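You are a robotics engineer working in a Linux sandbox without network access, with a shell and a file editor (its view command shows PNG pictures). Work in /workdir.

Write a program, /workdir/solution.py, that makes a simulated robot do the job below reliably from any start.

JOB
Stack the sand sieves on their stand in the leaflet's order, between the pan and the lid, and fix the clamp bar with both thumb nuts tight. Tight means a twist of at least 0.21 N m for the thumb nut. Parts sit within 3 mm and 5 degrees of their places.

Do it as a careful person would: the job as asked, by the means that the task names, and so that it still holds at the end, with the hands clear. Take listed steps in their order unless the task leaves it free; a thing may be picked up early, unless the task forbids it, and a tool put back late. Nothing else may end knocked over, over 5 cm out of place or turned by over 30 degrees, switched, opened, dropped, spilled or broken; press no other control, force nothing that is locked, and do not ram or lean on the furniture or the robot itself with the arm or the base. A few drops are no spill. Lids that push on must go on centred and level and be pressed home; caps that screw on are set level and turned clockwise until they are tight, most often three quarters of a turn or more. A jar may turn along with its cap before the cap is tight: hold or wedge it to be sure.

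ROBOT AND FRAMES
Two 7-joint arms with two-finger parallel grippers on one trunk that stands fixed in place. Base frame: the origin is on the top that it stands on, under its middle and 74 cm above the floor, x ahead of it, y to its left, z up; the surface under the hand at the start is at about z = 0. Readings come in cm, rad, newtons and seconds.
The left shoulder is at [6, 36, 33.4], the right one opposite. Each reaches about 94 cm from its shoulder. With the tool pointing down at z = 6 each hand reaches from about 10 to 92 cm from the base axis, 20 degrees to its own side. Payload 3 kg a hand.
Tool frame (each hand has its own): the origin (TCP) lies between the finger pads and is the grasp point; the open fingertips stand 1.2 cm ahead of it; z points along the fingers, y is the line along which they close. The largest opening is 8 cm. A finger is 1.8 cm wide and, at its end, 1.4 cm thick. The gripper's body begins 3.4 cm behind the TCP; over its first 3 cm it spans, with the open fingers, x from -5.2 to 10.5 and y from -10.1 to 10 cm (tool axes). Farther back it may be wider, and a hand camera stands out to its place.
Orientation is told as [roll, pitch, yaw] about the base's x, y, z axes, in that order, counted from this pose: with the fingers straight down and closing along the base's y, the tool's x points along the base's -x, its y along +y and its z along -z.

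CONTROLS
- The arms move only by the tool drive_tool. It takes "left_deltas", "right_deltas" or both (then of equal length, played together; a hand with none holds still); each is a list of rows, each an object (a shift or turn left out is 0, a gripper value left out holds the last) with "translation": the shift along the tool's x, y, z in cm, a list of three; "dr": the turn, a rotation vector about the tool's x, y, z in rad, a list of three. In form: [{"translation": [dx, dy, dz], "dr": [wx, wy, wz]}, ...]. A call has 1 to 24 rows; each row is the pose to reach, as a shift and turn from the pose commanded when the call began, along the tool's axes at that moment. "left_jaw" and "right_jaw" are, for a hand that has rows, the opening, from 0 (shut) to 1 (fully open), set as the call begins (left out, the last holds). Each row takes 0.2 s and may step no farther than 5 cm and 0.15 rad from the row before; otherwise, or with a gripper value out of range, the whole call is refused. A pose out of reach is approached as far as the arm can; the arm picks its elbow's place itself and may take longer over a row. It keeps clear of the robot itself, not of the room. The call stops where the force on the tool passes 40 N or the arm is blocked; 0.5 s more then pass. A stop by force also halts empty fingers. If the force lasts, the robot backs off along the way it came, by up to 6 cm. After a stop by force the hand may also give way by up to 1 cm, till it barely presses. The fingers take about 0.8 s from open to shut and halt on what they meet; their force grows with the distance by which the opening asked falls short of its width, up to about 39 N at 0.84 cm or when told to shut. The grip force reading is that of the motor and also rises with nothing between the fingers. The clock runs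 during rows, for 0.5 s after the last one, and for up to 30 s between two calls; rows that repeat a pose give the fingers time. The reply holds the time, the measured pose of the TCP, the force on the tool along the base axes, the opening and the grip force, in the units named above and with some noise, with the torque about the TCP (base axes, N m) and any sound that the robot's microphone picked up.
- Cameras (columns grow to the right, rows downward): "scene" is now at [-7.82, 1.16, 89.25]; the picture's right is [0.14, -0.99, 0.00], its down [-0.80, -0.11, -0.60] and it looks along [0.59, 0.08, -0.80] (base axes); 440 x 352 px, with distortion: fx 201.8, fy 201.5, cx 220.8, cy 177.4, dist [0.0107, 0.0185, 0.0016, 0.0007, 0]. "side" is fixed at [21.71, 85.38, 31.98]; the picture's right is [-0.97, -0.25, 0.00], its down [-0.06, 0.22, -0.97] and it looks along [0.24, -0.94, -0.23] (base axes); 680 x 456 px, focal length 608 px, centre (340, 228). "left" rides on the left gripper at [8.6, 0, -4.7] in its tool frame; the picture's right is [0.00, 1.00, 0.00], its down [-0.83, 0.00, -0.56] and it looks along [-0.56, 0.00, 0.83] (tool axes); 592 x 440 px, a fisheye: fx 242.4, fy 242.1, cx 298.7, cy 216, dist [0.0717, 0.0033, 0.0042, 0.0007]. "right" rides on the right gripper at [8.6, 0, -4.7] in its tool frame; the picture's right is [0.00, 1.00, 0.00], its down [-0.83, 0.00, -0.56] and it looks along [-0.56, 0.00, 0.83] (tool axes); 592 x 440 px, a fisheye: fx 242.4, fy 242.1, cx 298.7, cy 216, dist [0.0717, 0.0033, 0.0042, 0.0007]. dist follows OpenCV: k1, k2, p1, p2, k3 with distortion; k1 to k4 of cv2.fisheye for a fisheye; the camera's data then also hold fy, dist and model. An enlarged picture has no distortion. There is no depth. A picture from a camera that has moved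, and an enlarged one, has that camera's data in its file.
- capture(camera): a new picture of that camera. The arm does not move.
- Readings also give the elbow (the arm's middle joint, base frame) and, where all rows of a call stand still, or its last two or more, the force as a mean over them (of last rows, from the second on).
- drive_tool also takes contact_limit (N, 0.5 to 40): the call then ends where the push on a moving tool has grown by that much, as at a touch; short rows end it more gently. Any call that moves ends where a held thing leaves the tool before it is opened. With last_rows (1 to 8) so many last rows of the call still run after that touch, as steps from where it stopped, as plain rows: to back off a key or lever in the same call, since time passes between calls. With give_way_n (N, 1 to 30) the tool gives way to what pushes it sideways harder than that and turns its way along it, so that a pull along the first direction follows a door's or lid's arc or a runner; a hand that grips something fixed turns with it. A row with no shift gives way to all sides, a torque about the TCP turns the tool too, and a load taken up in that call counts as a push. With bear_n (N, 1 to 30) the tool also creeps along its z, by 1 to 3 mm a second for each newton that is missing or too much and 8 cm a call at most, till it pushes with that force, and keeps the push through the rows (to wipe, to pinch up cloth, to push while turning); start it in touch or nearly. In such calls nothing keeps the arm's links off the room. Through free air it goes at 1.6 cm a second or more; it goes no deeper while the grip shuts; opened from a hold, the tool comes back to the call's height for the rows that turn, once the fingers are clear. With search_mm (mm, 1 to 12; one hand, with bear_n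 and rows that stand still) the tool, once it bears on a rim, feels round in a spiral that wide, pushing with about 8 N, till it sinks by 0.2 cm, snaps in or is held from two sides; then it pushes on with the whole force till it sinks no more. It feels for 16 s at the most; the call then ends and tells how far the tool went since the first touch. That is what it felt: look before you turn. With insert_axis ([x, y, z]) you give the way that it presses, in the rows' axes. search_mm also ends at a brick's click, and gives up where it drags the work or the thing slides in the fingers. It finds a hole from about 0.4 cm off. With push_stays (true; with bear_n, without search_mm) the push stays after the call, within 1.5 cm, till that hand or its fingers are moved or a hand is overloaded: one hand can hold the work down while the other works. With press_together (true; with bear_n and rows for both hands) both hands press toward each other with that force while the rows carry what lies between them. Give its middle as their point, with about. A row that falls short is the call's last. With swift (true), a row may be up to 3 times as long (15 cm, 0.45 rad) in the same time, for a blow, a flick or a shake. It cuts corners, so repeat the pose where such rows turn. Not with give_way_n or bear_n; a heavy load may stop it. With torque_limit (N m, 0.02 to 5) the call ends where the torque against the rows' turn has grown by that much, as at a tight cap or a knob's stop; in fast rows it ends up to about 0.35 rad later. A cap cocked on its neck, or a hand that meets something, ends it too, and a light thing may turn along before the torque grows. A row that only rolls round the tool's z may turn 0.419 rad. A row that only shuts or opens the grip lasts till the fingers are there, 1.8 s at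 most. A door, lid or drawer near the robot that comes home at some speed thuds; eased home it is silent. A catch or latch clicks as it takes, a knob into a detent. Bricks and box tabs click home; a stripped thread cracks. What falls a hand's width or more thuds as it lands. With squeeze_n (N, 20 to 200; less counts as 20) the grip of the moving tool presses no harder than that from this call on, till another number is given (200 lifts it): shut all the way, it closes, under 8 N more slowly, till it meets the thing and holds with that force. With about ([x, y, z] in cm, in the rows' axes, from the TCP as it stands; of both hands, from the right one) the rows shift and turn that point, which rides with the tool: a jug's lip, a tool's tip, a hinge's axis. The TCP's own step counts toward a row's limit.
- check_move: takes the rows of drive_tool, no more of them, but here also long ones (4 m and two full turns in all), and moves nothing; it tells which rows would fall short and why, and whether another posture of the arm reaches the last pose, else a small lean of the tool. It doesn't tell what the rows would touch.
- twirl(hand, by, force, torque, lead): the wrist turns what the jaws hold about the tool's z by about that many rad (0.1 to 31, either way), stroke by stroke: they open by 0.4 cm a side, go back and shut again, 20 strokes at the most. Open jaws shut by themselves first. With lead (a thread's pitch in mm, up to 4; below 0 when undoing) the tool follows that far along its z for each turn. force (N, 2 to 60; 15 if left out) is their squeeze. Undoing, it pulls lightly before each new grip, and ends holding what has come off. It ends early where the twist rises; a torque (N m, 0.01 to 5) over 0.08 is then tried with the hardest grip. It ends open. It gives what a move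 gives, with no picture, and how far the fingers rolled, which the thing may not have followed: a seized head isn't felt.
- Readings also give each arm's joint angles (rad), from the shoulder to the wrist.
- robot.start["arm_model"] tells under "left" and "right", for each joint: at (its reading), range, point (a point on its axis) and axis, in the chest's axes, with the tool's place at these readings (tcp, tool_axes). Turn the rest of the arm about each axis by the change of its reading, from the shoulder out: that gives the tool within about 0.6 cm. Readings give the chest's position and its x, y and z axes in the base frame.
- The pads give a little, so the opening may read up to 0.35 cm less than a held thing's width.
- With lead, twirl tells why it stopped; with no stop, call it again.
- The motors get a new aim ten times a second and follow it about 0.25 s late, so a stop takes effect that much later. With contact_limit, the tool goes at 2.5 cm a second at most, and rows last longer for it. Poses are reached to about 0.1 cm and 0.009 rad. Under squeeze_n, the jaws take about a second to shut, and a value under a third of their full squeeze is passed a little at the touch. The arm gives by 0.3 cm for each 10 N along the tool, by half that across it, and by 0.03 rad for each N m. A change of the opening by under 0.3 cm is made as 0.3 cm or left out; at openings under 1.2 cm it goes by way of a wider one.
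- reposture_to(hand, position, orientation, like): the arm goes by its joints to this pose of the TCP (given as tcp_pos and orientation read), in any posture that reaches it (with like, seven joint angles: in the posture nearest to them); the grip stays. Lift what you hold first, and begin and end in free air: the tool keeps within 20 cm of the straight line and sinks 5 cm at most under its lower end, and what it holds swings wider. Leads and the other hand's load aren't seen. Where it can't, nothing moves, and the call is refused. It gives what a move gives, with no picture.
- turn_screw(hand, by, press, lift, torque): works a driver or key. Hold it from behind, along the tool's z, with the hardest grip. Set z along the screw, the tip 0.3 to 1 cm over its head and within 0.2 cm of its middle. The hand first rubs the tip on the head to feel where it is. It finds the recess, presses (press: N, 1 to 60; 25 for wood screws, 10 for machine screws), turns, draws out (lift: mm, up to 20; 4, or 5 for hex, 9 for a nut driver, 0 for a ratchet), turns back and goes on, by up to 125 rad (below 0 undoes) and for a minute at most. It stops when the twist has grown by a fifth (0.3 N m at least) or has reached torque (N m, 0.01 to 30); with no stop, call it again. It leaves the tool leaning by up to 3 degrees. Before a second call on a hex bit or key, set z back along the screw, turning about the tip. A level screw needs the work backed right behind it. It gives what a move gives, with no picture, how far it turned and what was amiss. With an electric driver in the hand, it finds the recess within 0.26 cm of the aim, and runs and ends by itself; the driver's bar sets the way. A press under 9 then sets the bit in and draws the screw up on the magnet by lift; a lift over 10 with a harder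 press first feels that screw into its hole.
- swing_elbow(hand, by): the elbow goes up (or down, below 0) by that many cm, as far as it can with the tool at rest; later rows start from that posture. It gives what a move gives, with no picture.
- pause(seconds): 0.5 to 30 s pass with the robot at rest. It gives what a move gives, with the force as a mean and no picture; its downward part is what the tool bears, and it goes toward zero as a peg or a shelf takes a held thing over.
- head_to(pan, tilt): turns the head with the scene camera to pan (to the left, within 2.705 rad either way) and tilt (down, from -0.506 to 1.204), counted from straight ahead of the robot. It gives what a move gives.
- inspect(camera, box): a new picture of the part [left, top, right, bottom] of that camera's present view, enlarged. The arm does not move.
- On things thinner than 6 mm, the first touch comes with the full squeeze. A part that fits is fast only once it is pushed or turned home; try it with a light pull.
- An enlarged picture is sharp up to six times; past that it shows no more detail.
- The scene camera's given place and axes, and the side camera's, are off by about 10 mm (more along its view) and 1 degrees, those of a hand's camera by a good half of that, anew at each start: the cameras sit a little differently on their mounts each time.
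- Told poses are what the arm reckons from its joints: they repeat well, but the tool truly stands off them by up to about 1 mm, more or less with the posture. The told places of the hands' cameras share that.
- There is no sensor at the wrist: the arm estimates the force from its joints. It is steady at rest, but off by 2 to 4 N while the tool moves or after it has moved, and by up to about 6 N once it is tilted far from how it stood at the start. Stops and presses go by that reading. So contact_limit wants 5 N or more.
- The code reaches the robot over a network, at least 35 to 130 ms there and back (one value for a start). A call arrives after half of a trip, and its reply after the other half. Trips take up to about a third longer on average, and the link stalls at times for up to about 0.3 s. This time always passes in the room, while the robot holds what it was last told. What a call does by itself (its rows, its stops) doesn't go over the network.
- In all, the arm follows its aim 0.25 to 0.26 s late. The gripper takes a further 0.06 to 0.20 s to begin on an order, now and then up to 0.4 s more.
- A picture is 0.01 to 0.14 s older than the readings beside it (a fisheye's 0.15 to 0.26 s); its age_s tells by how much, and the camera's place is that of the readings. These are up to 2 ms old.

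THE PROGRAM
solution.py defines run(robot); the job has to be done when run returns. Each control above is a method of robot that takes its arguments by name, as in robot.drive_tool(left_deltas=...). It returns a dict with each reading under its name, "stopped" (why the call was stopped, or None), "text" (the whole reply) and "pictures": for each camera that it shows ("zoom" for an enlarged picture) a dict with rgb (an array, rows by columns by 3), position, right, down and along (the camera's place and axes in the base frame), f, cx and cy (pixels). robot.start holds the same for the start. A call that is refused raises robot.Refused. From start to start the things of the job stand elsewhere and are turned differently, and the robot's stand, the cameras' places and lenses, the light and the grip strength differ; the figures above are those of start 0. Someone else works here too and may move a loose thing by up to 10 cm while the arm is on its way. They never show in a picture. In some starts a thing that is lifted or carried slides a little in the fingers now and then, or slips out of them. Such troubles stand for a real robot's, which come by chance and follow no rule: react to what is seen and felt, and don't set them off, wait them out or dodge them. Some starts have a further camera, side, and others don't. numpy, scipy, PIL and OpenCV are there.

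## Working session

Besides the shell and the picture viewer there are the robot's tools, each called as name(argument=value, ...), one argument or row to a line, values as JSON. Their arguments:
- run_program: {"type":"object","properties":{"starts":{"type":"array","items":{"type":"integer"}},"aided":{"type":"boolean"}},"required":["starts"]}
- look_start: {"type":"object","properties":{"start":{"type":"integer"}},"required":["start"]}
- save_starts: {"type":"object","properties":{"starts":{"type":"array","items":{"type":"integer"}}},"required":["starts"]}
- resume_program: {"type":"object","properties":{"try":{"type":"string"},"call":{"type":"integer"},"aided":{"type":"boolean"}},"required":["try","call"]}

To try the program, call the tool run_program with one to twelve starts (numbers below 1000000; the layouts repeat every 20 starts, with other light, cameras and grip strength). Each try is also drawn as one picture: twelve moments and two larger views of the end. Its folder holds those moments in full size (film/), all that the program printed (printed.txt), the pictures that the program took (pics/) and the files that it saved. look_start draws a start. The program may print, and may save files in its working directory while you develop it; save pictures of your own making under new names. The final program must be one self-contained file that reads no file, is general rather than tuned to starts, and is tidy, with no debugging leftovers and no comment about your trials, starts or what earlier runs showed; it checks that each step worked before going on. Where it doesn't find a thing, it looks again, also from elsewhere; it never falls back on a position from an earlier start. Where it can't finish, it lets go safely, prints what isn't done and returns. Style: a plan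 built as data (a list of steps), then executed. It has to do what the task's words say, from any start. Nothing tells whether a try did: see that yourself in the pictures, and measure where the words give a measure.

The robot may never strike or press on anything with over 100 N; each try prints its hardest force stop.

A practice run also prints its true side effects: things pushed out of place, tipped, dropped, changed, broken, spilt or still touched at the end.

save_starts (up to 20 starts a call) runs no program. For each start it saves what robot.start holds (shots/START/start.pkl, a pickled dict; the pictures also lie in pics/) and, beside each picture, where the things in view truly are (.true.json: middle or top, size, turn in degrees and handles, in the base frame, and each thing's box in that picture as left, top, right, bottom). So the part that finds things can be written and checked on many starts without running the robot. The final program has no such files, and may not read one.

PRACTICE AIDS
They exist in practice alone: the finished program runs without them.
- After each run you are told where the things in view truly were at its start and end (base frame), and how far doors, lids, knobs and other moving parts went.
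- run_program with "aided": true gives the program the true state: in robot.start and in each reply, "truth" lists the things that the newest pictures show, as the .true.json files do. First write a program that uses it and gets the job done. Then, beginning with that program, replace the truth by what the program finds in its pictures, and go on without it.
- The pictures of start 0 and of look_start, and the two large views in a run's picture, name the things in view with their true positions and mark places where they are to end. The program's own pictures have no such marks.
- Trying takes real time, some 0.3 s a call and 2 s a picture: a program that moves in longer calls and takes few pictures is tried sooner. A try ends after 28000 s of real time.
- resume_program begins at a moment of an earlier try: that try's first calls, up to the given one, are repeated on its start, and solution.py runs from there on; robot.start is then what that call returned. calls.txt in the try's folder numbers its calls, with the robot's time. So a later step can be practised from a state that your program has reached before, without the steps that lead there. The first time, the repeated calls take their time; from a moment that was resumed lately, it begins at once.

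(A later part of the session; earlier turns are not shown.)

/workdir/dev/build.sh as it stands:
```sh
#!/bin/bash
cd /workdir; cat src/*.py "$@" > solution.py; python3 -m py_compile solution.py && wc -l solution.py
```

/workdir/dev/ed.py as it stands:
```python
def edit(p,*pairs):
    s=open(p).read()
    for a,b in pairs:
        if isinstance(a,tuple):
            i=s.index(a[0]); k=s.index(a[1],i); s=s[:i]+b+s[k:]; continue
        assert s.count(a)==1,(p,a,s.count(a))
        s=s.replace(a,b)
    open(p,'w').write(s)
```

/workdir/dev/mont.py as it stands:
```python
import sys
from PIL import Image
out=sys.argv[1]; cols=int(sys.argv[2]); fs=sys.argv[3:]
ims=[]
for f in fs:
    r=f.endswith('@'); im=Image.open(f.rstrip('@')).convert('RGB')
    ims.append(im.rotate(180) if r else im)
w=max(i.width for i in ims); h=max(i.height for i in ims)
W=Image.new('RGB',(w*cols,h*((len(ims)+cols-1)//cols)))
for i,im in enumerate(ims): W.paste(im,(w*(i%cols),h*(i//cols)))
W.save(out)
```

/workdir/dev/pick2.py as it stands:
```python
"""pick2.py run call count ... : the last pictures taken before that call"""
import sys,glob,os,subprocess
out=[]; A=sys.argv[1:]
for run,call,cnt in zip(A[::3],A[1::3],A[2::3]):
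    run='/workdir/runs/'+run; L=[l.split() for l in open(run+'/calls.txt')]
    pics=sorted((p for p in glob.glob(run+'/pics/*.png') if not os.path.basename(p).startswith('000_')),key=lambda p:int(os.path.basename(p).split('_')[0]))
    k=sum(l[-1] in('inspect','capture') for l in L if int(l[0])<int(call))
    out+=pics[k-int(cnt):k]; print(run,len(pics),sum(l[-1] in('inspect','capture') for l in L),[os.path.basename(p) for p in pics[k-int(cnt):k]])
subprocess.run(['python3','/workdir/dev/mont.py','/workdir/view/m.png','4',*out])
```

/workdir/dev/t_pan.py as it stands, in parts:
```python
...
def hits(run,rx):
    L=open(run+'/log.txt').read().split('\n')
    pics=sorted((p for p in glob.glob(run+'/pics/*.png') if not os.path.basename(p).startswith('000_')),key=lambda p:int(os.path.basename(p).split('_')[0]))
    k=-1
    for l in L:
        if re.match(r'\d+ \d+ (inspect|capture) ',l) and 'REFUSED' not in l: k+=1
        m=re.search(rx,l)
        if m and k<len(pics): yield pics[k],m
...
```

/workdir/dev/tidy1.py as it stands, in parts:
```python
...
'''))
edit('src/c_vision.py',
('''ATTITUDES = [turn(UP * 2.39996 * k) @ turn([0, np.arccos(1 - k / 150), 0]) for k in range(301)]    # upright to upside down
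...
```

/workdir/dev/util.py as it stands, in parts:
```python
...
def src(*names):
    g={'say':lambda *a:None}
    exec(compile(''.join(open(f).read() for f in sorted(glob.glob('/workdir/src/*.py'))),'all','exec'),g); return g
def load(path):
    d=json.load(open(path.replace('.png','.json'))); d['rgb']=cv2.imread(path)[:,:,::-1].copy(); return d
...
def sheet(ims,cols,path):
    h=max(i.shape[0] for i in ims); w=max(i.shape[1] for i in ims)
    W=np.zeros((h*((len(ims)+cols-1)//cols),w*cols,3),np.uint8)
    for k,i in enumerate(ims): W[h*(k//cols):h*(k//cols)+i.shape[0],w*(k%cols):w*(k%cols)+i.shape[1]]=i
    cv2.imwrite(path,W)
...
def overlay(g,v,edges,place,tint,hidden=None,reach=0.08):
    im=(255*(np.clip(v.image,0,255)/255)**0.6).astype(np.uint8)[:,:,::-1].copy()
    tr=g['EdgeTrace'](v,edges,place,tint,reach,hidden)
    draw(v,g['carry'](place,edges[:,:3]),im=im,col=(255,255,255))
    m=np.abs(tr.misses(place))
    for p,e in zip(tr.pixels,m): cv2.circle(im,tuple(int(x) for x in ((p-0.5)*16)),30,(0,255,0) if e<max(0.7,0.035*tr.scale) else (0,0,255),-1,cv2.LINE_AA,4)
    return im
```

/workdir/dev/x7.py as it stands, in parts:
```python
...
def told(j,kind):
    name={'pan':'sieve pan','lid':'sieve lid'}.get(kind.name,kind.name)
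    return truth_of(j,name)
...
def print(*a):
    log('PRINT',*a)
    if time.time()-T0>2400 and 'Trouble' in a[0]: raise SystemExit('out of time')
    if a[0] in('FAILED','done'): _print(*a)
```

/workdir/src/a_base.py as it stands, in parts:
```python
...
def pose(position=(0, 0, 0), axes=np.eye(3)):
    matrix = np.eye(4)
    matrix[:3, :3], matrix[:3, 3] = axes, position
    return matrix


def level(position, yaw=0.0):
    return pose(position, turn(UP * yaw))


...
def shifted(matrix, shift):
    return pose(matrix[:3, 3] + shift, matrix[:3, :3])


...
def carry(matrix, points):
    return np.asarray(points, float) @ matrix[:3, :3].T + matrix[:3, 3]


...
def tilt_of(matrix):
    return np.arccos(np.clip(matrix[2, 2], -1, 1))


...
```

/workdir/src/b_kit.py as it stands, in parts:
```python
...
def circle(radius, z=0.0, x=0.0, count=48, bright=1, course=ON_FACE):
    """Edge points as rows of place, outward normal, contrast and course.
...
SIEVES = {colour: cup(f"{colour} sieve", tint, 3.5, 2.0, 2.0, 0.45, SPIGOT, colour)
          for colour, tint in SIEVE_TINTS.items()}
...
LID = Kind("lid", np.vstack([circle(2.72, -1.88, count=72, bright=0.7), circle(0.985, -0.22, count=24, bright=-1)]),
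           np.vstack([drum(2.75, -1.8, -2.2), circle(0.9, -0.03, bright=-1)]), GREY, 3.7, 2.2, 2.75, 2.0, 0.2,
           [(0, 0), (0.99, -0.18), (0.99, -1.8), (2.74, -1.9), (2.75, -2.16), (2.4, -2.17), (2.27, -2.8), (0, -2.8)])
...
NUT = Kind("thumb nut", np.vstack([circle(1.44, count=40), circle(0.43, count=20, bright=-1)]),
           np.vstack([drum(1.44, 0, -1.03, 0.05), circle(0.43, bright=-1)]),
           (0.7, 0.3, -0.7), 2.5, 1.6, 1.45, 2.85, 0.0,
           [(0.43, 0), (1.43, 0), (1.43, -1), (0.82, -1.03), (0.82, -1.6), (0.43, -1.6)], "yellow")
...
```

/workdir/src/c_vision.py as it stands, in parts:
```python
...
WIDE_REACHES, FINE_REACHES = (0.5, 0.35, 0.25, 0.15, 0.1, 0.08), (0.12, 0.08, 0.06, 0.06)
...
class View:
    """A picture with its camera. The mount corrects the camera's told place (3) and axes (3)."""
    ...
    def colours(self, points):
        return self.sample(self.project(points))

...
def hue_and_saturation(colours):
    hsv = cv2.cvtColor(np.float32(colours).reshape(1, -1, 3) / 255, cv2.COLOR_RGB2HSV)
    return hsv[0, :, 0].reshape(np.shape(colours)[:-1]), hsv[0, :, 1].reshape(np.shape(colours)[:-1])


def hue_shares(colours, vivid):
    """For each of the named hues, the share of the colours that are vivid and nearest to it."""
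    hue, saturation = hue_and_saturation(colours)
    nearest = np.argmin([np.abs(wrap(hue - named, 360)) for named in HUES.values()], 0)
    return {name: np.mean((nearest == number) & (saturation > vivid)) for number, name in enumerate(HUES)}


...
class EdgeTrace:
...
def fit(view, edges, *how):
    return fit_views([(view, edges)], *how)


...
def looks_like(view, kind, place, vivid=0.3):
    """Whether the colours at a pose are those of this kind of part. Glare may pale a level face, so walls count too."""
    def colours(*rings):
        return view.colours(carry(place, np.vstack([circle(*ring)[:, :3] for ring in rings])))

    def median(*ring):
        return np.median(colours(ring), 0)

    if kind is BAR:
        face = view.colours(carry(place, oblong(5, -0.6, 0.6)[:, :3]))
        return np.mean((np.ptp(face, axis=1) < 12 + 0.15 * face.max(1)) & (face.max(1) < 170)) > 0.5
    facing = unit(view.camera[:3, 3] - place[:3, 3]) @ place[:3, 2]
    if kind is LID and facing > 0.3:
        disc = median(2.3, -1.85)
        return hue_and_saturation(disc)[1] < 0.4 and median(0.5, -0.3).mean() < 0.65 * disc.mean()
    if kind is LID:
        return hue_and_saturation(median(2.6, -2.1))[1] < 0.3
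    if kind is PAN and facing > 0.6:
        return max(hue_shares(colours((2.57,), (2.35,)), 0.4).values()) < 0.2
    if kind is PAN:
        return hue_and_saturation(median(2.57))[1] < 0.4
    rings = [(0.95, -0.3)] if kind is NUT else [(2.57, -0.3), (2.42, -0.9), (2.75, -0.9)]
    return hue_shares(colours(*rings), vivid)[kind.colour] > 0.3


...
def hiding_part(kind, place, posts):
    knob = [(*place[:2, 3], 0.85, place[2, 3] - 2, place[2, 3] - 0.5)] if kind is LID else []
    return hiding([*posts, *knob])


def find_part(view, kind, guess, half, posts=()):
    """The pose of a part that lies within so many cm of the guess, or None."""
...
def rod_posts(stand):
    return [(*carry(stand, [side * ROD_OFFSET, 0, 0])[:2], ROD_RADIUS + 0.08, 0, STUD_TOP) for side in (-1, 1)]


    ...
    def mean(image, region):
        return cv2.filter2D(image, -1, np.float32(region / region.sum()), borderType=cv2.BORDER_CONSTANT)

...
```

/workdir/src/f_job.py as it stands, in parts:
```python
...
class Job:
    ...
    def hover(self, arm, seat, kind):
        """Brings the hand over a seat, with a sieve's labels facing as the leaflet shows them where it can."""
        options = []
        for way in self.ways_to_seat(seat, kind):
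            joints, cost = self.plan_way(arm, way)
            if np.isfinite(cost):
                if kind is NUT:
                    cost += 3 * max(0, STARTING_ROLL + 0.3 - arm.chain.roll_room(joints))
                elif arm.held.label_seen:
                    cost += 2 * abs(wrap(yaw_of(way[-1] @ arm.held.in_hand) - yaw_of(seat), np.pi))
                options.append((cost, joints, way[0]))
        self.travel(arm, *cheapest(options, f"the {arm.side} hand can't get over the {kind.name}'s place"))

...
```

View /workdir/view/m.png

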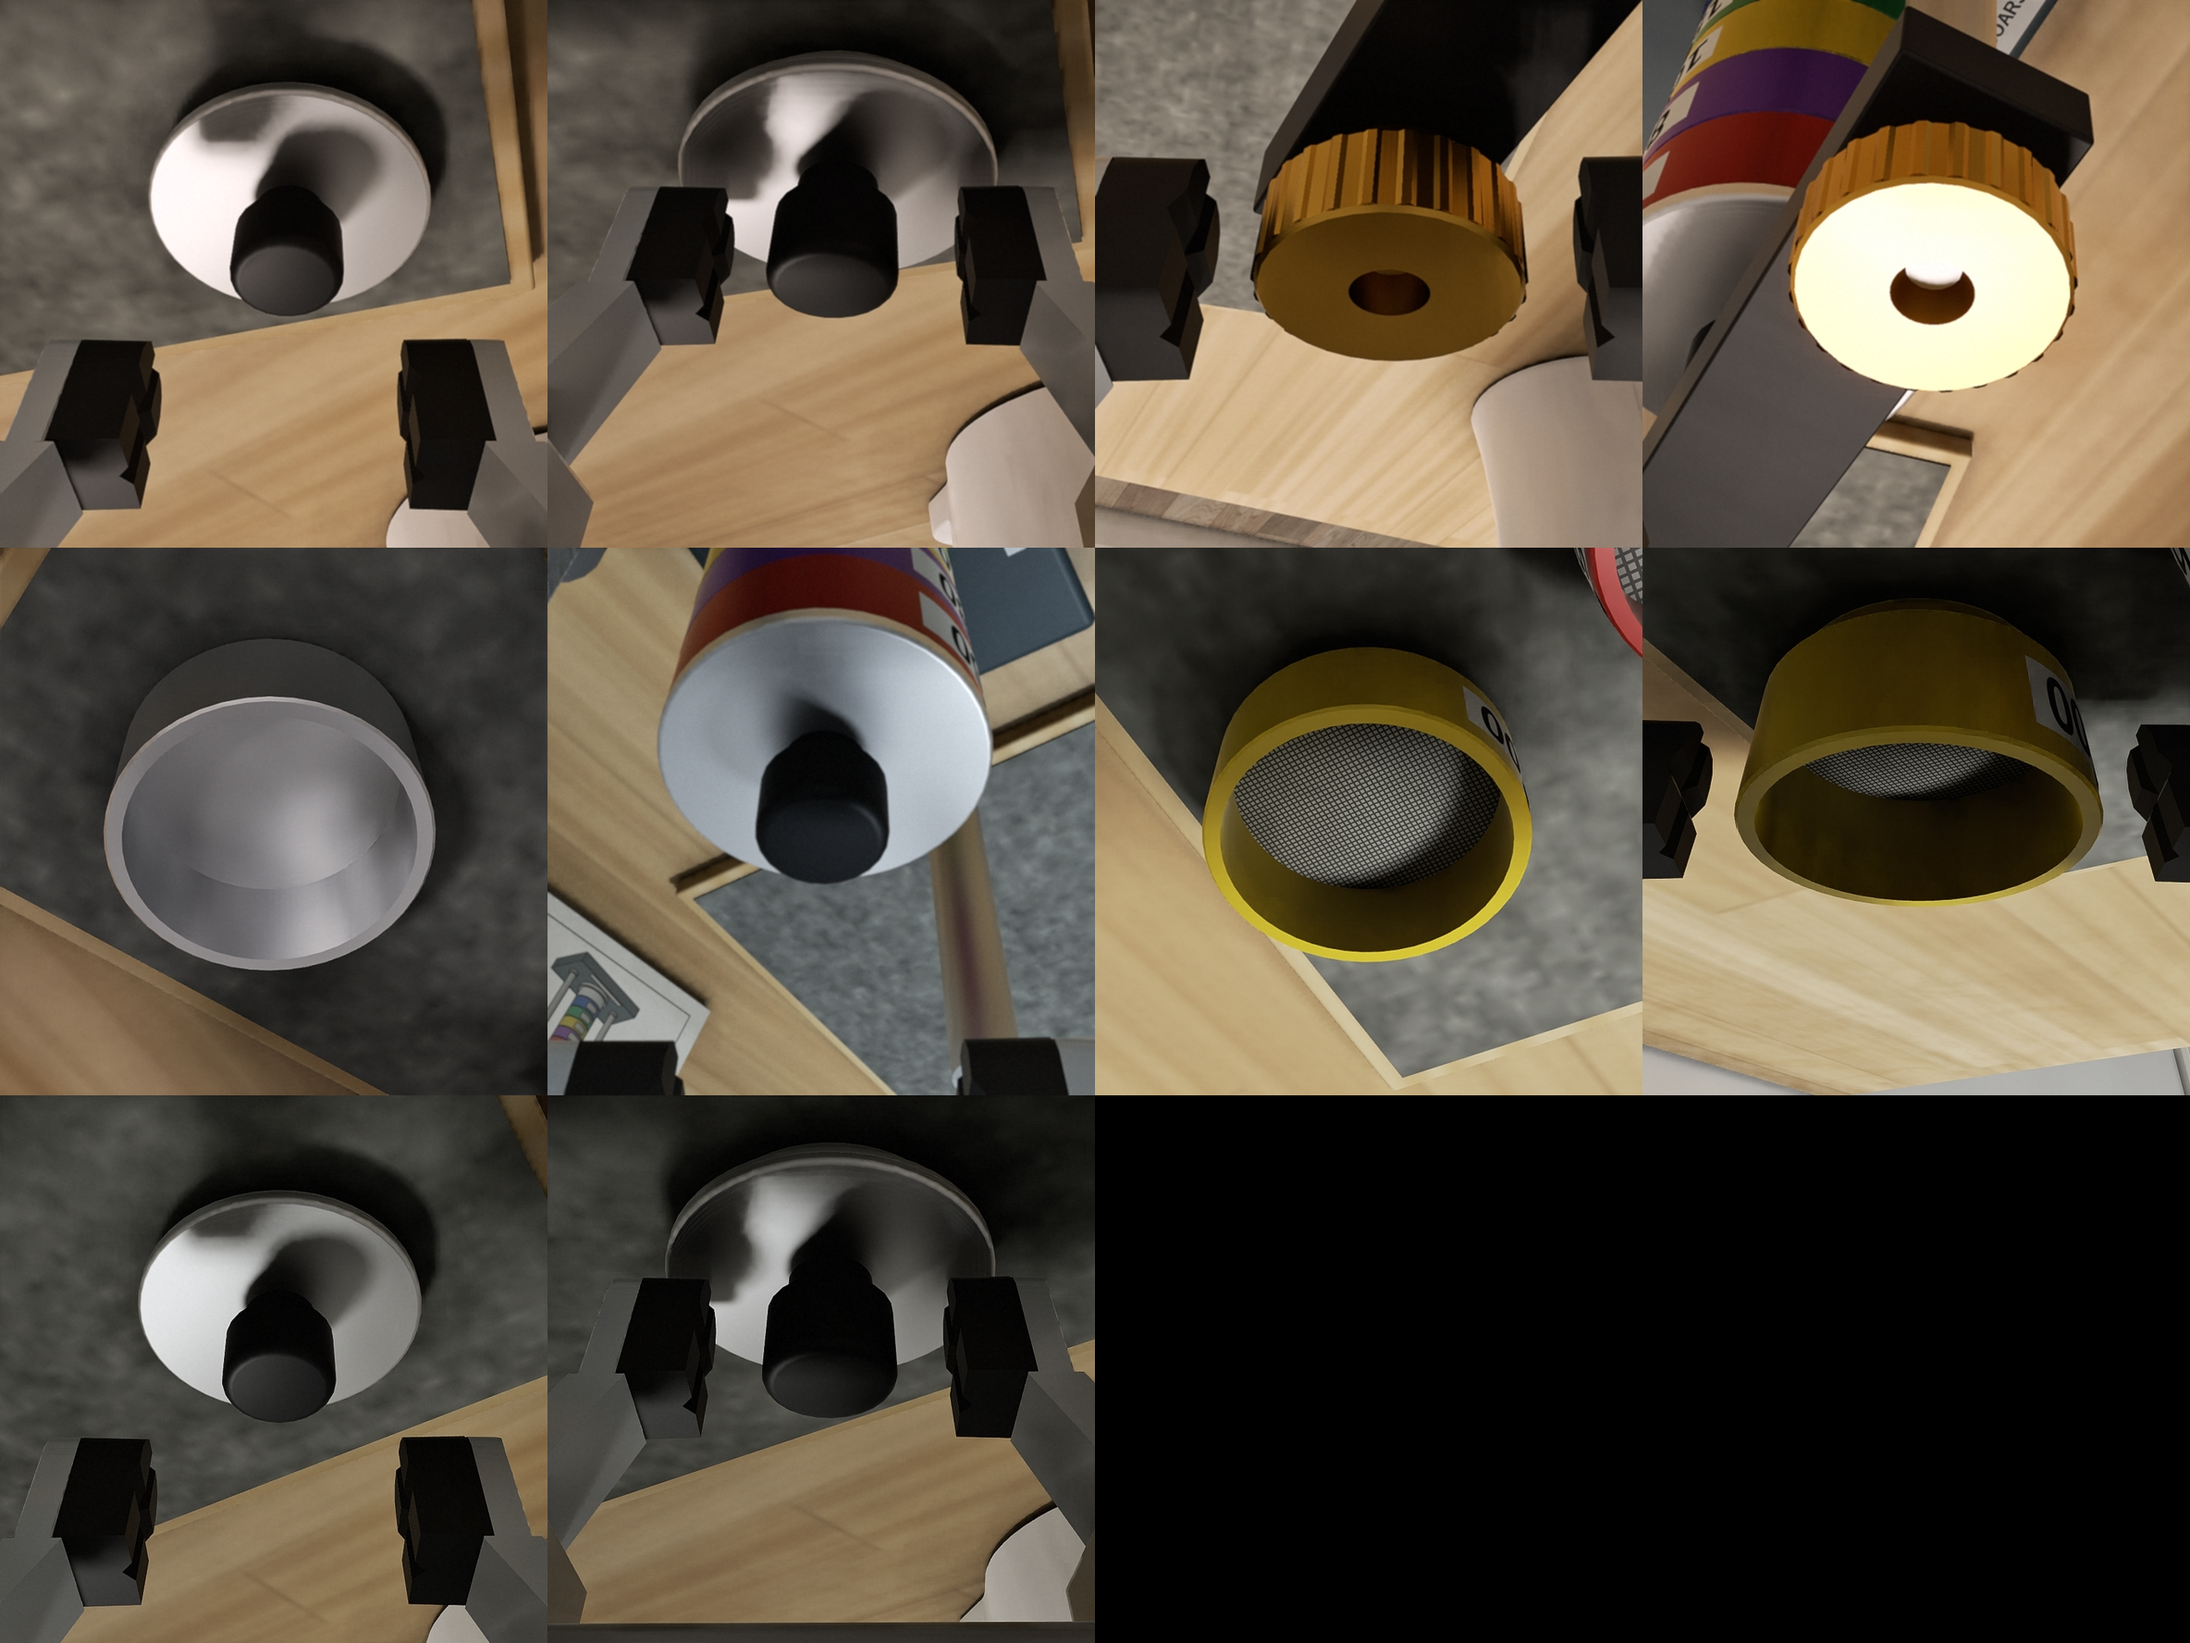

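```bash
cd /workdir && cat dev/util.py | head -40; cat runs/039_start24/pics/368_zoom.json | tr -d '\n ' | cut -c1-600
```

```text
import json,glob,time,pickle,sys
import numpy as np, cv2
np.set_printoptions(precision=2,suppress=True,linewidth=200)
def src(*names):
    g={'say':lambda *a:None}
    exec(compile(''.join(open(f).read() for f in sorted(glob.glob('/workdir/src/*.py'))),'all','exec'),g); return g
def load(path):
    d=json.load(open(path.replace('.png','.json'))); d['rgb']=cv2.imread(path)[:,:,::-1].copy(); return d
def draw(v,pts,scale=1,im=None,col=(0,0,255)):
    if im is None: im=cv2.resize(np.clip(v.image,0,255).astype(np.uint8),None,fx=scale,fy=scale,interpolation=cv2.INTER_CUBIC)[:,:,::-1].copy()
    for p in v.project(pts):
        if np.all(abs(p)<5000): cv2.circle(im,tuple(int(x) for x in ((p*scale-0.5)*16)),12,col,-1,cv2.LINE_AA,4)
    return im
def sheet(ims,cols,path):
    h=max(i.shape[0] for i in ims); w=max(i.shape[1] for i in ims)
    W=np.zeros((h*((len(ims)+cols-1)//cols),w*cols,3),np.uint8)
    for k,i in enumerate(ims): W[h*(k//cols):h*(k//cols)+i.shape[0],w*(k%cols):w*(k%cols)+i.shape[1]]=i
    cv2.imwrite(path,W)
import gzip
def snapof(path): return pickle.load(gzip.open(path))
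CAM_IN_TOOL=None
def tool_of(g,v,start,side):
    lens=g['View'](start['pictures'][side]); 
    from scipy.spatial.transform import Rotation
    t0=g['pose'](start[side+'_tcp_pos'],Rotation.from_euler('xyz',start[side+'_orientation']).as_matrix()@g['FINGERS_DOWN'])
    return lens,t0
def overlay(g,v,edges,place,tint,hidden=None,reach=0.08):
    im=(255*(np.clip(v.image,0,255)/255)**0.6).astype(np.uint8)[:,:,::-1].copy()
    tr=g['EdgeTrace'](v,edges,place,tint,reach,hidden)
    draw(v,g['carry'](place,edges[:,:3]),im=im,col=(255,255,255))
    m=np.abs(tr.misses(place))
    for p,e in zip(tr.pixels,m): cv2.circle(im,tuple(int(x) for x in ((p-0.5)*16)),30,(0,255,0) if e<max(0.7,0.035*tr.scale) else (0,0,255),-1,cv2.LINE_AA,4)
    return im
{"position":[31.97,-44.59,8.16],"right":[-0.6417,-0.767,0.0012],"down":[-0.6329,0.5303,0.5641],"along":[-0.4333,0.3612,-0.8257],"f":643.0,"cx":351.1,"cy":-1.6,"age_s":0.224}
```

```bash
cd /workdir && cat > dev/t_miss.py <<'EOF'
import sys; sys.path.insert(0,'dev')
from util import *
G=src(); globals().update(G)
CAM=pose([8.6,0,-4.7],np.array([[0,1,0],[-0.83,0,-0.56],[-0.56,0,0.83]]).T); u,_,vt=np.linalg.svd(CAM[:3,:3]); CAM[:3,:3]=u@vt
def setup(path,kind,z,opening):
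    v=View(load(path)); tool=v.told@np.linalg.inv(CAM)
    tips=carry(tool,[[0,s*(opening/2+0.9),1.2] for s in(-1,1)]); posts=[(x,y,1.2,zz,zz+5) for x,y,zz in tips]
    ray=v.camera[:3,:3]@np.r_[(v.size/2-v.centre)/v.focal,1]; p=v.camera[:3,3]+ray*(z-v.camera[2,3])/ray[2]
    return v,tool,posts,level(p)
def best_fit(v,kind,guess,posts):
    spread=np.array([0.5,0.5,0.5,0.04,0.04,0]); fits=[]
    for d in product((-1.2,-0.6,0,0.6,1.2),(-1.2,-0.6,0,0.6,1.2),(-0.4,0.4)):
        p=shifted(guess,d); fits.append(fit(v,kind.fine_edges,kind.tint,p,spread,WIDE_REACHES,hiding_part(kind,p,posts)))
    return max(fits,key=lambda m:m[1])
CASES=[('039_start24/pics/368',LID,3.7,3.8),('039_start37/pics/355',LID,3.7,3.8),('039_start39/pics/388',LID,16.6,3.2),('039_start24/pics/606',NUT,19.6,4.15),('039_start34/pics/262',SIEVES['yellow'],3.5,7.3)]
if __name__=='__main__':
  ims=[]
  for name,kind,z,op in CASES:
    v,tool,posts,guess=setup(f'runs/{name}_zoom.png',kind,z,op)
    p,a=best_fit(v,kind,guess,posts)
    med=lambda *r: np.median(v.colours(carry(p,circle(*r)[:,:3])),0)
    print(name,p[:3,3],'tilt %.1f agree %.2f'%(np.degrees(tilt_of(p)),a),looks_like(v,kind,p),'found',find_part(v,kind,level(p[:3,3]),0.8,posts) is not None, (med(2.3,-1.85),med(0.5,-0.3)) if kind is LID else hue_shares(v.colours(carry(p,circle(0.95,-0.3)[:,:3] if kind is NUT else np.vstack([circle(*r)[:,:3] for r in [(2.57, -0.3), (2.42, -0.9), (2.75, -0.9)]]))),0.3))
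    ims.append(overlay(G,v,kind.fine_edges,p,kind.tint,hiding_part(kind,p,posts)))
  sheet(ims,3,'view/m.png')
EOF
OMP_NUM_THREADS=1 python3 dev/t_miss.py
```

```text
039_start24/pics/368 [ 25.82 -38.68   3.3 ] tilt 0.3 agree 0.86 False found False (array([56.8 , 50.95, 45.9 ], dtype=float32), array([38.71, 35.2 , 32.79], dtype=float32))
039_start37/pics/355 [ 25.75 -36.46   2.4 ] tilt 0.5 agree 0.81 False found False (array([24.75, 24.06, 21.6 ], dtype=float32), array([18.8 , 19.02, 17.67], dtype=float32))
039_start39/pics/388 [27.85  6.98 16.76] tilt 0.6 agree 0.59 True found True (array([152.69, 160.35, 168.16], dtype=float32), array([26.04, 29.28, 32.43], dtype=float32))
039_start24/pics/606 [ 35.96 -12.67  19.3 ] tilt 0.5 agree 0.78 False found False {'red': np.float64(0.0), 'yellow': np.float64(0.0), 'green': np.float64(0.0), 'blue': np.float64(0.0), 'purple': np.float64(0.0)}
039_start34/pics/262 [46.68 36.46  3.86] tilt 0.4 agree 0.90 True found True {'red': np.float64(0.0), 'yellow': np.float64(0.9444444444444444), 'green': np.float64(0.0), 'blue': np.float64(0.0), 'purple': np.float64(0.0)}
```

View /workdir/view/m.png

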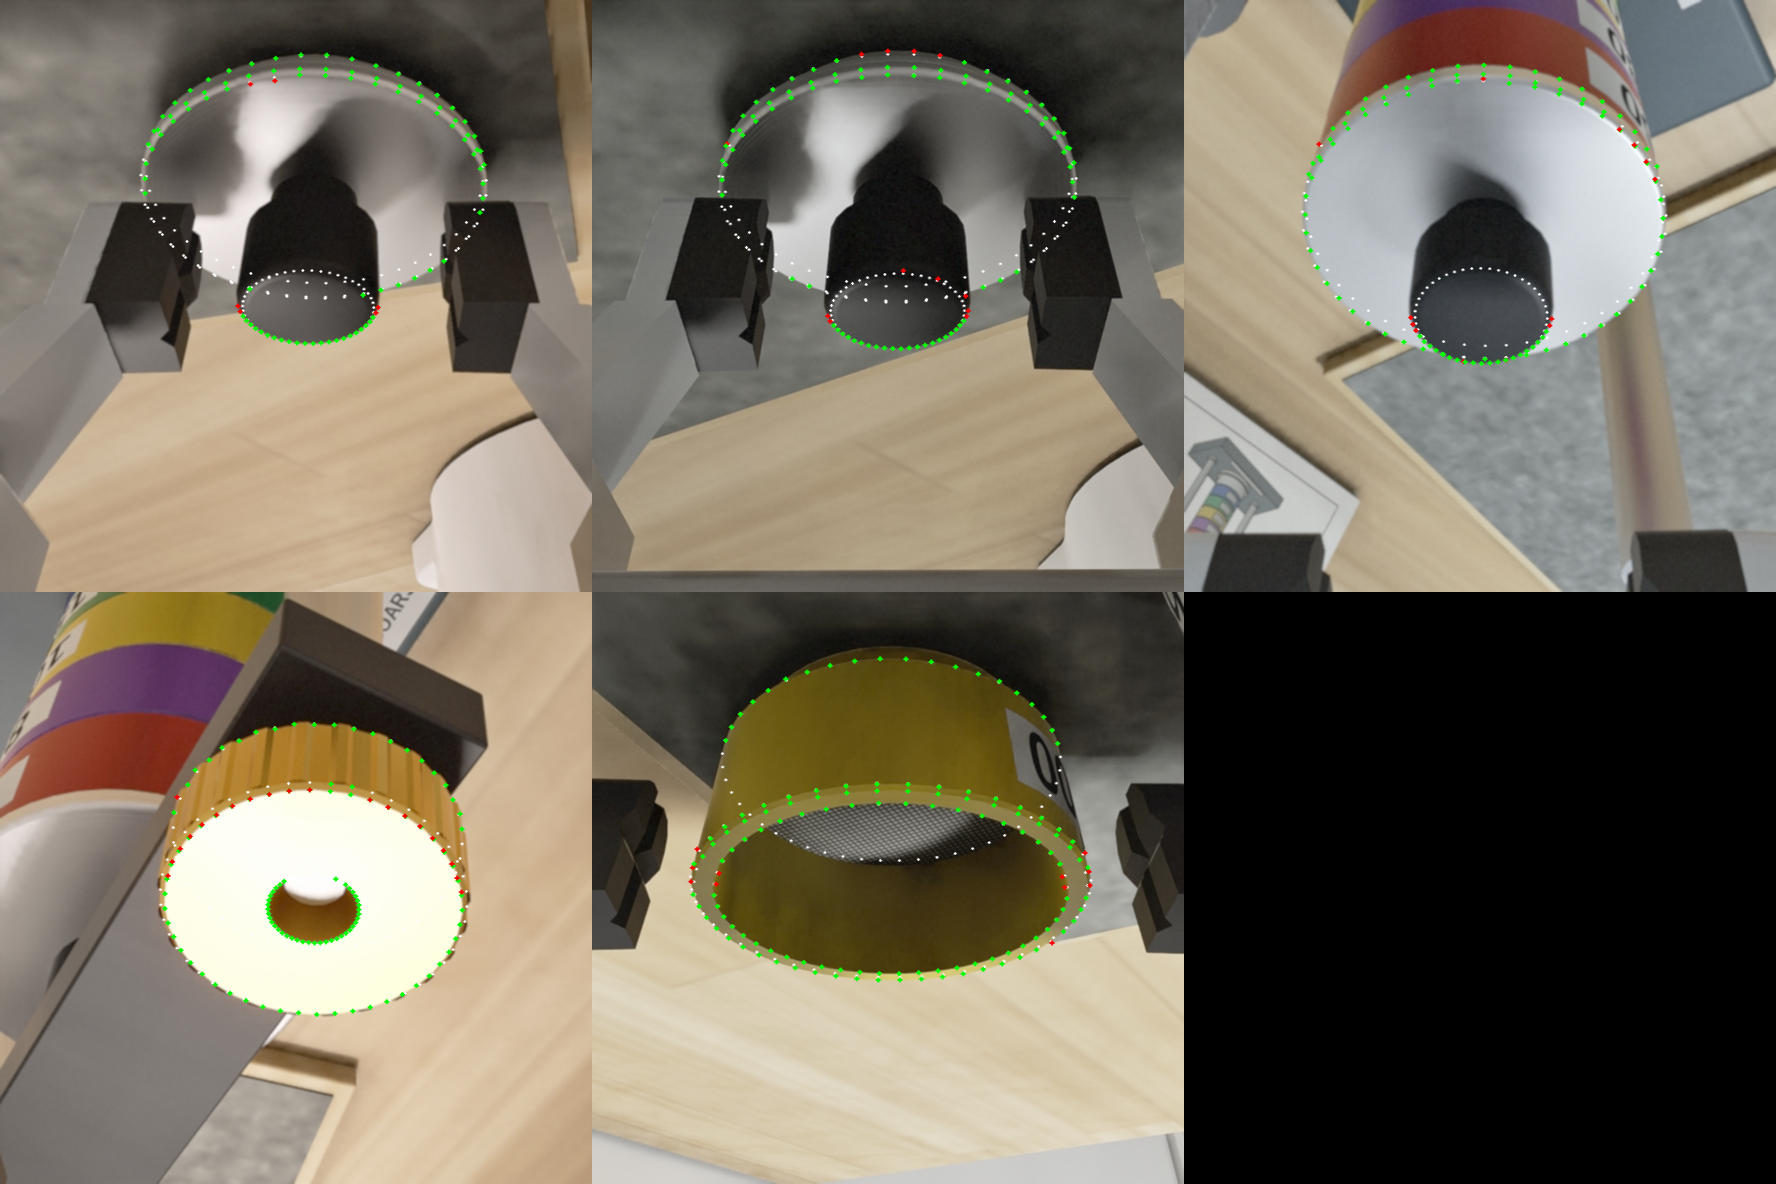

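```bash
cd /workdir && cat > dev/t_miss2.py <<'EOF'
import sys; sys.path.insert(0,'dev')
from t_miss import *
rng=np.random.default_rng(0)
def trial(name,kind,z,op,half,rods=None,n=20,sd=0.25):
    v,tool,posts,guess=setup(f'runs/{name}_zoom.png',kind,z,op)
    p,a=best_fit(v,kind,guess,posts); out=[]
    if rods is not None: posts=posts+rod_posts(level([*p[:2,3],0],np.radians(rods)))
    for _ in range(n):
        g=level(p[:3,3]+rng.normal(size=3)*sd); q=find_part(v,kind,g,half,posts)
        out.append('X' if q is None else '%.1f'%np.linalg.norm((q-p)[:3,3]))
    print(name,p[:3,3],'tool',tool[:3,3],'%.2f'%a,' '.join(out))
if __name__=='__main__':
    trial('039_start34/pics/257',SIEVES['yellow'],3.5,7.3,1.5)
    trial('039_start34/pics/262',SIEVES['yellow'],3.5,7.3,0.8)
    trial('039_start39/pics/388',LID,16.6,3.2,1.0,-99)
EOF
OMP_NUM_THREADS=1 python3 dev/t_miss2.py; sed -n 222,234p runs/039_start34/calls.txt | tr '\n' ';'
```

```text
039_start34/pics/257 [46.67 36.46  3.9 ] tool [46.3  35.89 10.58] 0.85 0.0 0.0 0.0 0.0 0.0 0.0 0.0 0.0 0.0 0.0 0.0 0.0 0.0 0.0 0.0 0.0 0.0 0.0 0.0 0.0
039_start34/pics/262 [46.68 36.46  3.86] tool [46.29 35.89  3.34] 0.90 0.0 0.0 0.0 0.0 0.6 0.0 0.0 0.0 0.0 0.6 0.0 0.0 0.0 0.3 0.0 0.0 0.0 0.0 0.6 0.0
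039_start39/pics/388 [27.85  6.98 16.76] tool [27.35  6.87 21.35] 0.59 0.1 0.1 0.1 X 0.0 0.0 0.3 0.1 X X 0.1 0.1 0.1 0.1 0.1 X 0.0 0.0 0.1 X
222 284.6 s inspect;223 284.8 s check_move;224 285.6 s drive_tool;225 289.1 s drive_tool;226 290.1 s pause;227 290.2 s inspect;228 291.1 s drive_tool;229 293.0 s drive_tool;230 294.2 s drive_tool;231 298.2 s reposture_to;232 299.8 s pause;233 301.3 s pause;234 303.9 s reposture_to;
```

```bash
cd /workdir && python3 - <<'EOF'
for s in (34,35):
    L=[l.split() for l in open(f'/workdir/runs/039_start{s}/calls.txt')]; N=[l[-1] for l in L]
    print(s,[L[i+1][0]+'@'+L[i+1][1] for i in range(len(L)-3) if N[i:i+4]==['inspect','pause','drive_tool','pause']])
EOF
```

```text
34 ['203@264.5']
35 ['359@580.1']
```

```bash
cd /workdir && python3 dev/pick2.py 039_start34 203 2 039_start35 359 2; sed -n 192,204p runs/039_start34/calls.txt | tr '\n' ';'
```

```text
/workdir/runs/039_start34 165 165 ['230_zoom.png', '235_zoom.png']
/workdir/runs/039_start35 211 211 ['399_zoom.png', '404_zoom.png']
192 252.6 s reposture_to;193 254.1 s reposture_to;194 255.3 s reposture_to;195 256.2 s drive_tool;196 257.3 s pause;197 257.3 s inspect;198 257.6 s check_move;199 258.3 s drive_tool;200 261.8 s drive_tool;201 262.9 s pause;202 262.9 s inspect;203 264.5 s pause;204 265.7 s drive_tool;
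```

View /workdir/view/m.png

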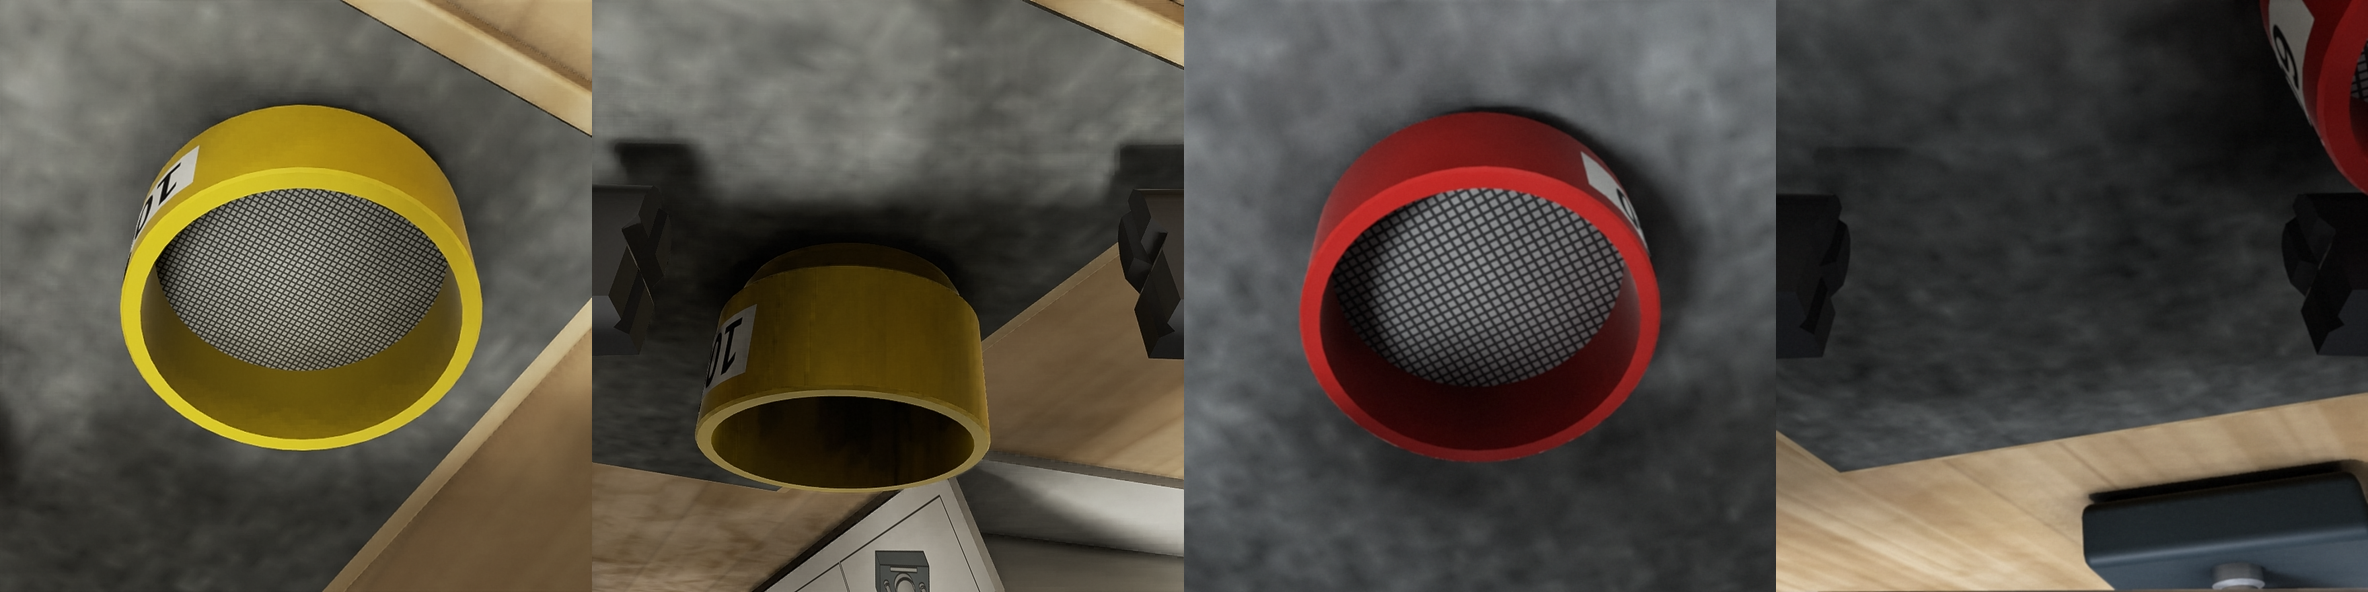

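```bash
cd /workdir && cat > dev/tidy3.py <<'EOF'
import sys; sys.path.insert(0,'dev')
from ed import edit
edit('src/c_vision.py',
('''        disc = median(2.3, -1.85)
        return hue_and_saturation(disc)[1] < 0.4 and median(0.5, -0.3).mean() < 0.65 * disc.mean()
''','''        disc = colours((2.3, -1.85))
        lit = np.percentile(disc.mean(1), 80)
        return hue_and_saturation(np.median(disc, 0))[1] < 0.4 and median(0.5, -0.3).mean() < 0.6 * lit
'''),
('''    rings = [(0.95, -0.3)] if kind is NUT else [(2.57, -0.3), (2.42, -0.9), (2.75, -0.9)]
    return hue_shares(colours(*rings), vivid)[kind.colour] > 0.3
''','''    if kind is NUT:
        return any(hue_shares(colours(ring), vivid)[kind.colour] > 0.3 for ring in ((0.95, -0.3), (1.44, -0.6)))
    return hue_shares(colours((2.57, -0.3), (2.42, -0.9), (2.75, -0.9)), vivid)[kind.colour] > 0.3
'''))
EOF
python3 dev/tidy3.py; cat > dev/t_miss3.py <<'EOF'
import sys; sys.path.insert(0,'dev')
from t_miss import *
for name,kind,z,op in CASES[:4]:
    v,tool,posts,guess=setup(f'runs/{name}_zoom.png',kind,z,op)
    p,a=best_fit(v,kind,guess,posts)
    col=lambda *r: v.colours(carry(p,circle(*r)[:,:3]))
    print(name,looks_like(v,kind,p),(np.median(col(0.5,-0.3),0).mean()/np.percentile(col(2.3,-1.85).mean(1),[50,70,80,90])) if kind is LID else [hue_shares(col(1.44,z),0.3)['yellow'] for z in(-0.4,-0.6,-0.8)])
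EOF
OMP_NUM_THREADS=1 python3 dev/t_miss3.py; ls dev/*.py | tr '\n' ' '; sed -n 1,30p dev/t_pan.py | cut -c1-200
```

```text
039_start24/pics/368 True [0.69 0.4  0.25 0.21]
039_start37/pics/355 True [0.79 0.36 0.17 0.13]
039_start39/pics/388 True [0.18 0.16 0.15 0.14]
039_start24/pics/606 True [np.float64(0.5416666666666666), np.float64(0.5416666666666666), np.float64(0.5416666666666666)]
dev/ba0.py dev/ba1.py dev/base.py dev/e1.py dev/ed.py dev/fails.py dev/final_v1.py dev/geo1.py dev/kin.py dev/logger.py dev/mkall.py dev/mkset.py dev/mont.py dev/pick.py dev/pick2.py dev/t_all.py dev/t_all_show.py dev/t_bar.py dev/t_body.py dev/t_body2.py dev/t_body3.py dev/t_body4.py dev/t_body5.py dev/t_body6.py dev/t_c1.py dev/t_c2.py dev/t_c3.py dev/t_cal.py dev/t_cal2.py dev/t_cal3.py dev/t_cal4.py dev/t_case.py dev/t_det.py dev/t_drop0.py dev/t_drop1.py dev/t_drop2.py dev/t_drop3.py dev/t_drop4.py dev/t_geo.py dev/t_held.py dev/t_held2.py dev/t_hue.py dev/t_ik.py dev/t_lab.py dev/t_lab2.py dev/t_leaf.py dev/t_lid.py dev/t_miss.py dev/t_miss2.py dev/t_miss3.py dev/t_nut.py dev/t_pan.py dev/t_pan2.py dev/t_plan.py dev/t_plan2.py dev/t_prof.py dev/t_prof2.py dev/t_prof3.py dev/t_reach.py dev/t_refit.py dev/t_refit2.py dev/t_refit3.py dev/t_res.py dev/t_set.py dev/t_show.py dev/t_stud.py dev/t_sv.py dev/t_under.py dev/t_wall.py dev/t_wall2.py dev/t_wall3.py dev/t_wall4.py dev/t_x.py dev/tab.py dev/tidy1.py dev/tidy2.py dev/tidy3.py dev/tumb.py dev/util.py dev/vis0.py dev/x1.py dev/x2.py dev/x2s.py dev/x3.py dev/x4.py dev/x5.py dev/x6.py dev/x7.py from util import *
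import re,os
from multiprocessing import Pool
g=src(); globals().update(g); cv2.setNumThreads(1)
def hits(run,rx):
    L=open(run+'/log.txt').read().split('\n')
    pics=sorted((p for p in glob.glob(run+'/pics/*.png') if not os.path.basename(p).startswith('000_')),key=lambda p:int(os.path.basename(p).split('_')[0]))
    k=-1
    for l in L:
        if re.match(r'\d+ \d+ (inspect|capture) ',l) and 'REFUSED' not in l: k+=1
        m=re.search(rx,l)
        if m and k<len(pics): yield pics[k],m
def one(a):
    pic,name=a; K=PAN if name=='pan' else SIEVES[name.split()[0]]
    v=View(load(pic)); ray=v.camera[:3,:3]@[*((v.size/2-v.centre)/v.focal),1]; c=v.camera[:3,3]
    guess=level(c+ray*(K.lying_top-c[2])/ray[2])
    g['looks_like']=lambda *a:True
    p=find_part(v,K,guess,1.5)
    if p is None or abs(p[2,3]-K.lying_top)>1.1: return None
    def sh(rings,vivid):
        col=v.colours(carry(p,np.vstack([circle(*r)[:,:3] for r in rings]))); s=hue_shares(col,vivid)
        return s[K.colour] if K.colour else max(s.values())
    return name,pic,sh([(2.57,-0.3),(2.42,-0.9),(2.75,-0.9)],0.4),sh([(2.35,0)],0.4),sh([(2.57,0),(2.35,0)],0.4),np.median(hue_and_saturation(v.colours(carry(p,circle(2.57)[:,:3])))[1])
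if __name__=='__main__':
    A=[]
    for run in sorted(glob.glob('/workdir/runs/03[1256]_*')):
        A+=[(p,m.group(1)) for p,m in hits(run,r'find (pan) 0\.\d')]
        if '/032' in run or '/031' in run: A+=[(p,m.group(1)) for p,m in hits(run,r'find (\w+ sieve) 0\.[4-9]')]
    with Pool(2) as P: R=[r for r in P.map(one,A,8) if r]
    for name in sorted({r[0] for r in R}):
```

```bash
cd /workdir && cat > dev/t_pan3.py <<'EOF'
from t_pan import *
def two(pic):
    v=View(load(pic)); ray=v.camera[:3,:3]@[*((v.size/2-v.centre)/v.focal),1]; c=v.camera[:3,3]
    if c[2]<20: return None
    guess=level(c+ray*(LID.lying_top-c[2])/ray[2])
    p=find_part(v,LID,guess,1.5)
    return pic,p is not None
if __name__=='__main__':
    A=[p for run in sorted(glob.glob('/workdir/runs/03[12568]_*')) for p,m in hits(run,r'find (pan) 0\.[5-9]')]
    with Pool(2) as P: R=[r for r in P.map(two,A,8) if r]
    print(len(R),[r[0] for r in R if r[1]])
EOF
cd dev && OMP_NUM_THREADS=1 timeout 550 python3 t_pan3.py
```

```text
43 ['/workdir/runs/038_start23/pics/093_zoom.png', '/workdir/runs/038_start27/pics/092_zoom.png']
```

```bash
cd /workdir && cat > dev/t_pan4.py <<'EOF'
from t_pan import *
def two(a):
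    pic,name=a
    v=View(load(pic)); ray=v.camera[:3,:3]@[*((v.size/2-v.centre)/v.focal),1]; c=v.camera[:3,3]
    if name=='pan' and c[2]<20: return None
    g['looks_like']=lambda *a:True
    out=None
    for z in ((3.7,) if name=='pan' else (3.7,16.6)):
        if z>c[2]-3: continue
        p=find_part(v,LID,level(c+ray*(z-c[2])/ray[2]),1.5)
        if p is not None:
            col=lambda *r: v.colours(carry(p,circle(*r)[:,:3]))
            out=name,pic,np.median(col(0.5,-0.3),0).mean()/np.percentile(col(2.3,-1.85).mean(1),[50,80])
    return out
if __name__=='__main__':
    A=[(p,m.group(1)) for run in sorted(glob.glob('/workdir/runs/03[12568]_*')) for p,m in hits(run,r'find (pan|lid) 0\.[4-9]')]
    with Pool(2) as P: R=[r for r in P.map(two,A,8) if r]
    for name in('pan','lid'):
        X=np.array([r[2] for r in R if r[0]==name]); print(name,len(X)); print(np.sort(X[:,0])[::1 if name=='pan' else -1][:12]); print(np.sort(X[:,1])[::1 if name=='pan' else -1][:12])
EOF
cd dev && OMP_NUM_THREADS=1 timeout 570 python3 t_pan4.py
```

```text
pan 6
[0.71 0.73 0.91 1.08 1.11 1.36]
[0.47 0.51 0.7  0.86 0.88 0.91]
lid 220
[0.54 0.54 0.4  0.36 0.36 0.33 0.33 0.32 0.32 0.32 0.32 0.31]
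[0.34 0.34 0.32 0.29 0.29 0.28 0.24 0.24 0.24 0.24 0.22 0.22]
```

```bash
cd /workdir && sed -i 's/median(0.5, -0.3).mean() < 0.6 \* lit/median(0.5, -0.3).mean() < 0.42 * lit/' src/c_vision.py && grep -n "0.42 \* lit" src/c_vision.py && OMP_NUM_THREADS=1 python3 dev/t_miss3.py | cut -c1-60 && dev/build.sh && cp solution.py dev/final_v2.py
```

```text
203:        return hue_and_saturation(np.median(disc, 0))[1] < 0.4 and median(0.5, -0.3).mean() < 0.42 * lit
039_start24/pics/368 True [0.69 0.4  0.25 0.21]
039_start37/pics/355 True [0.79 0.36 0.17 0.13]
039_start39/pics/388 True [0.18 0.16 0.15 0.14]
039_start24/pics/606 True [np.float64(0.5416666666666666), n
1866 solution.py
```

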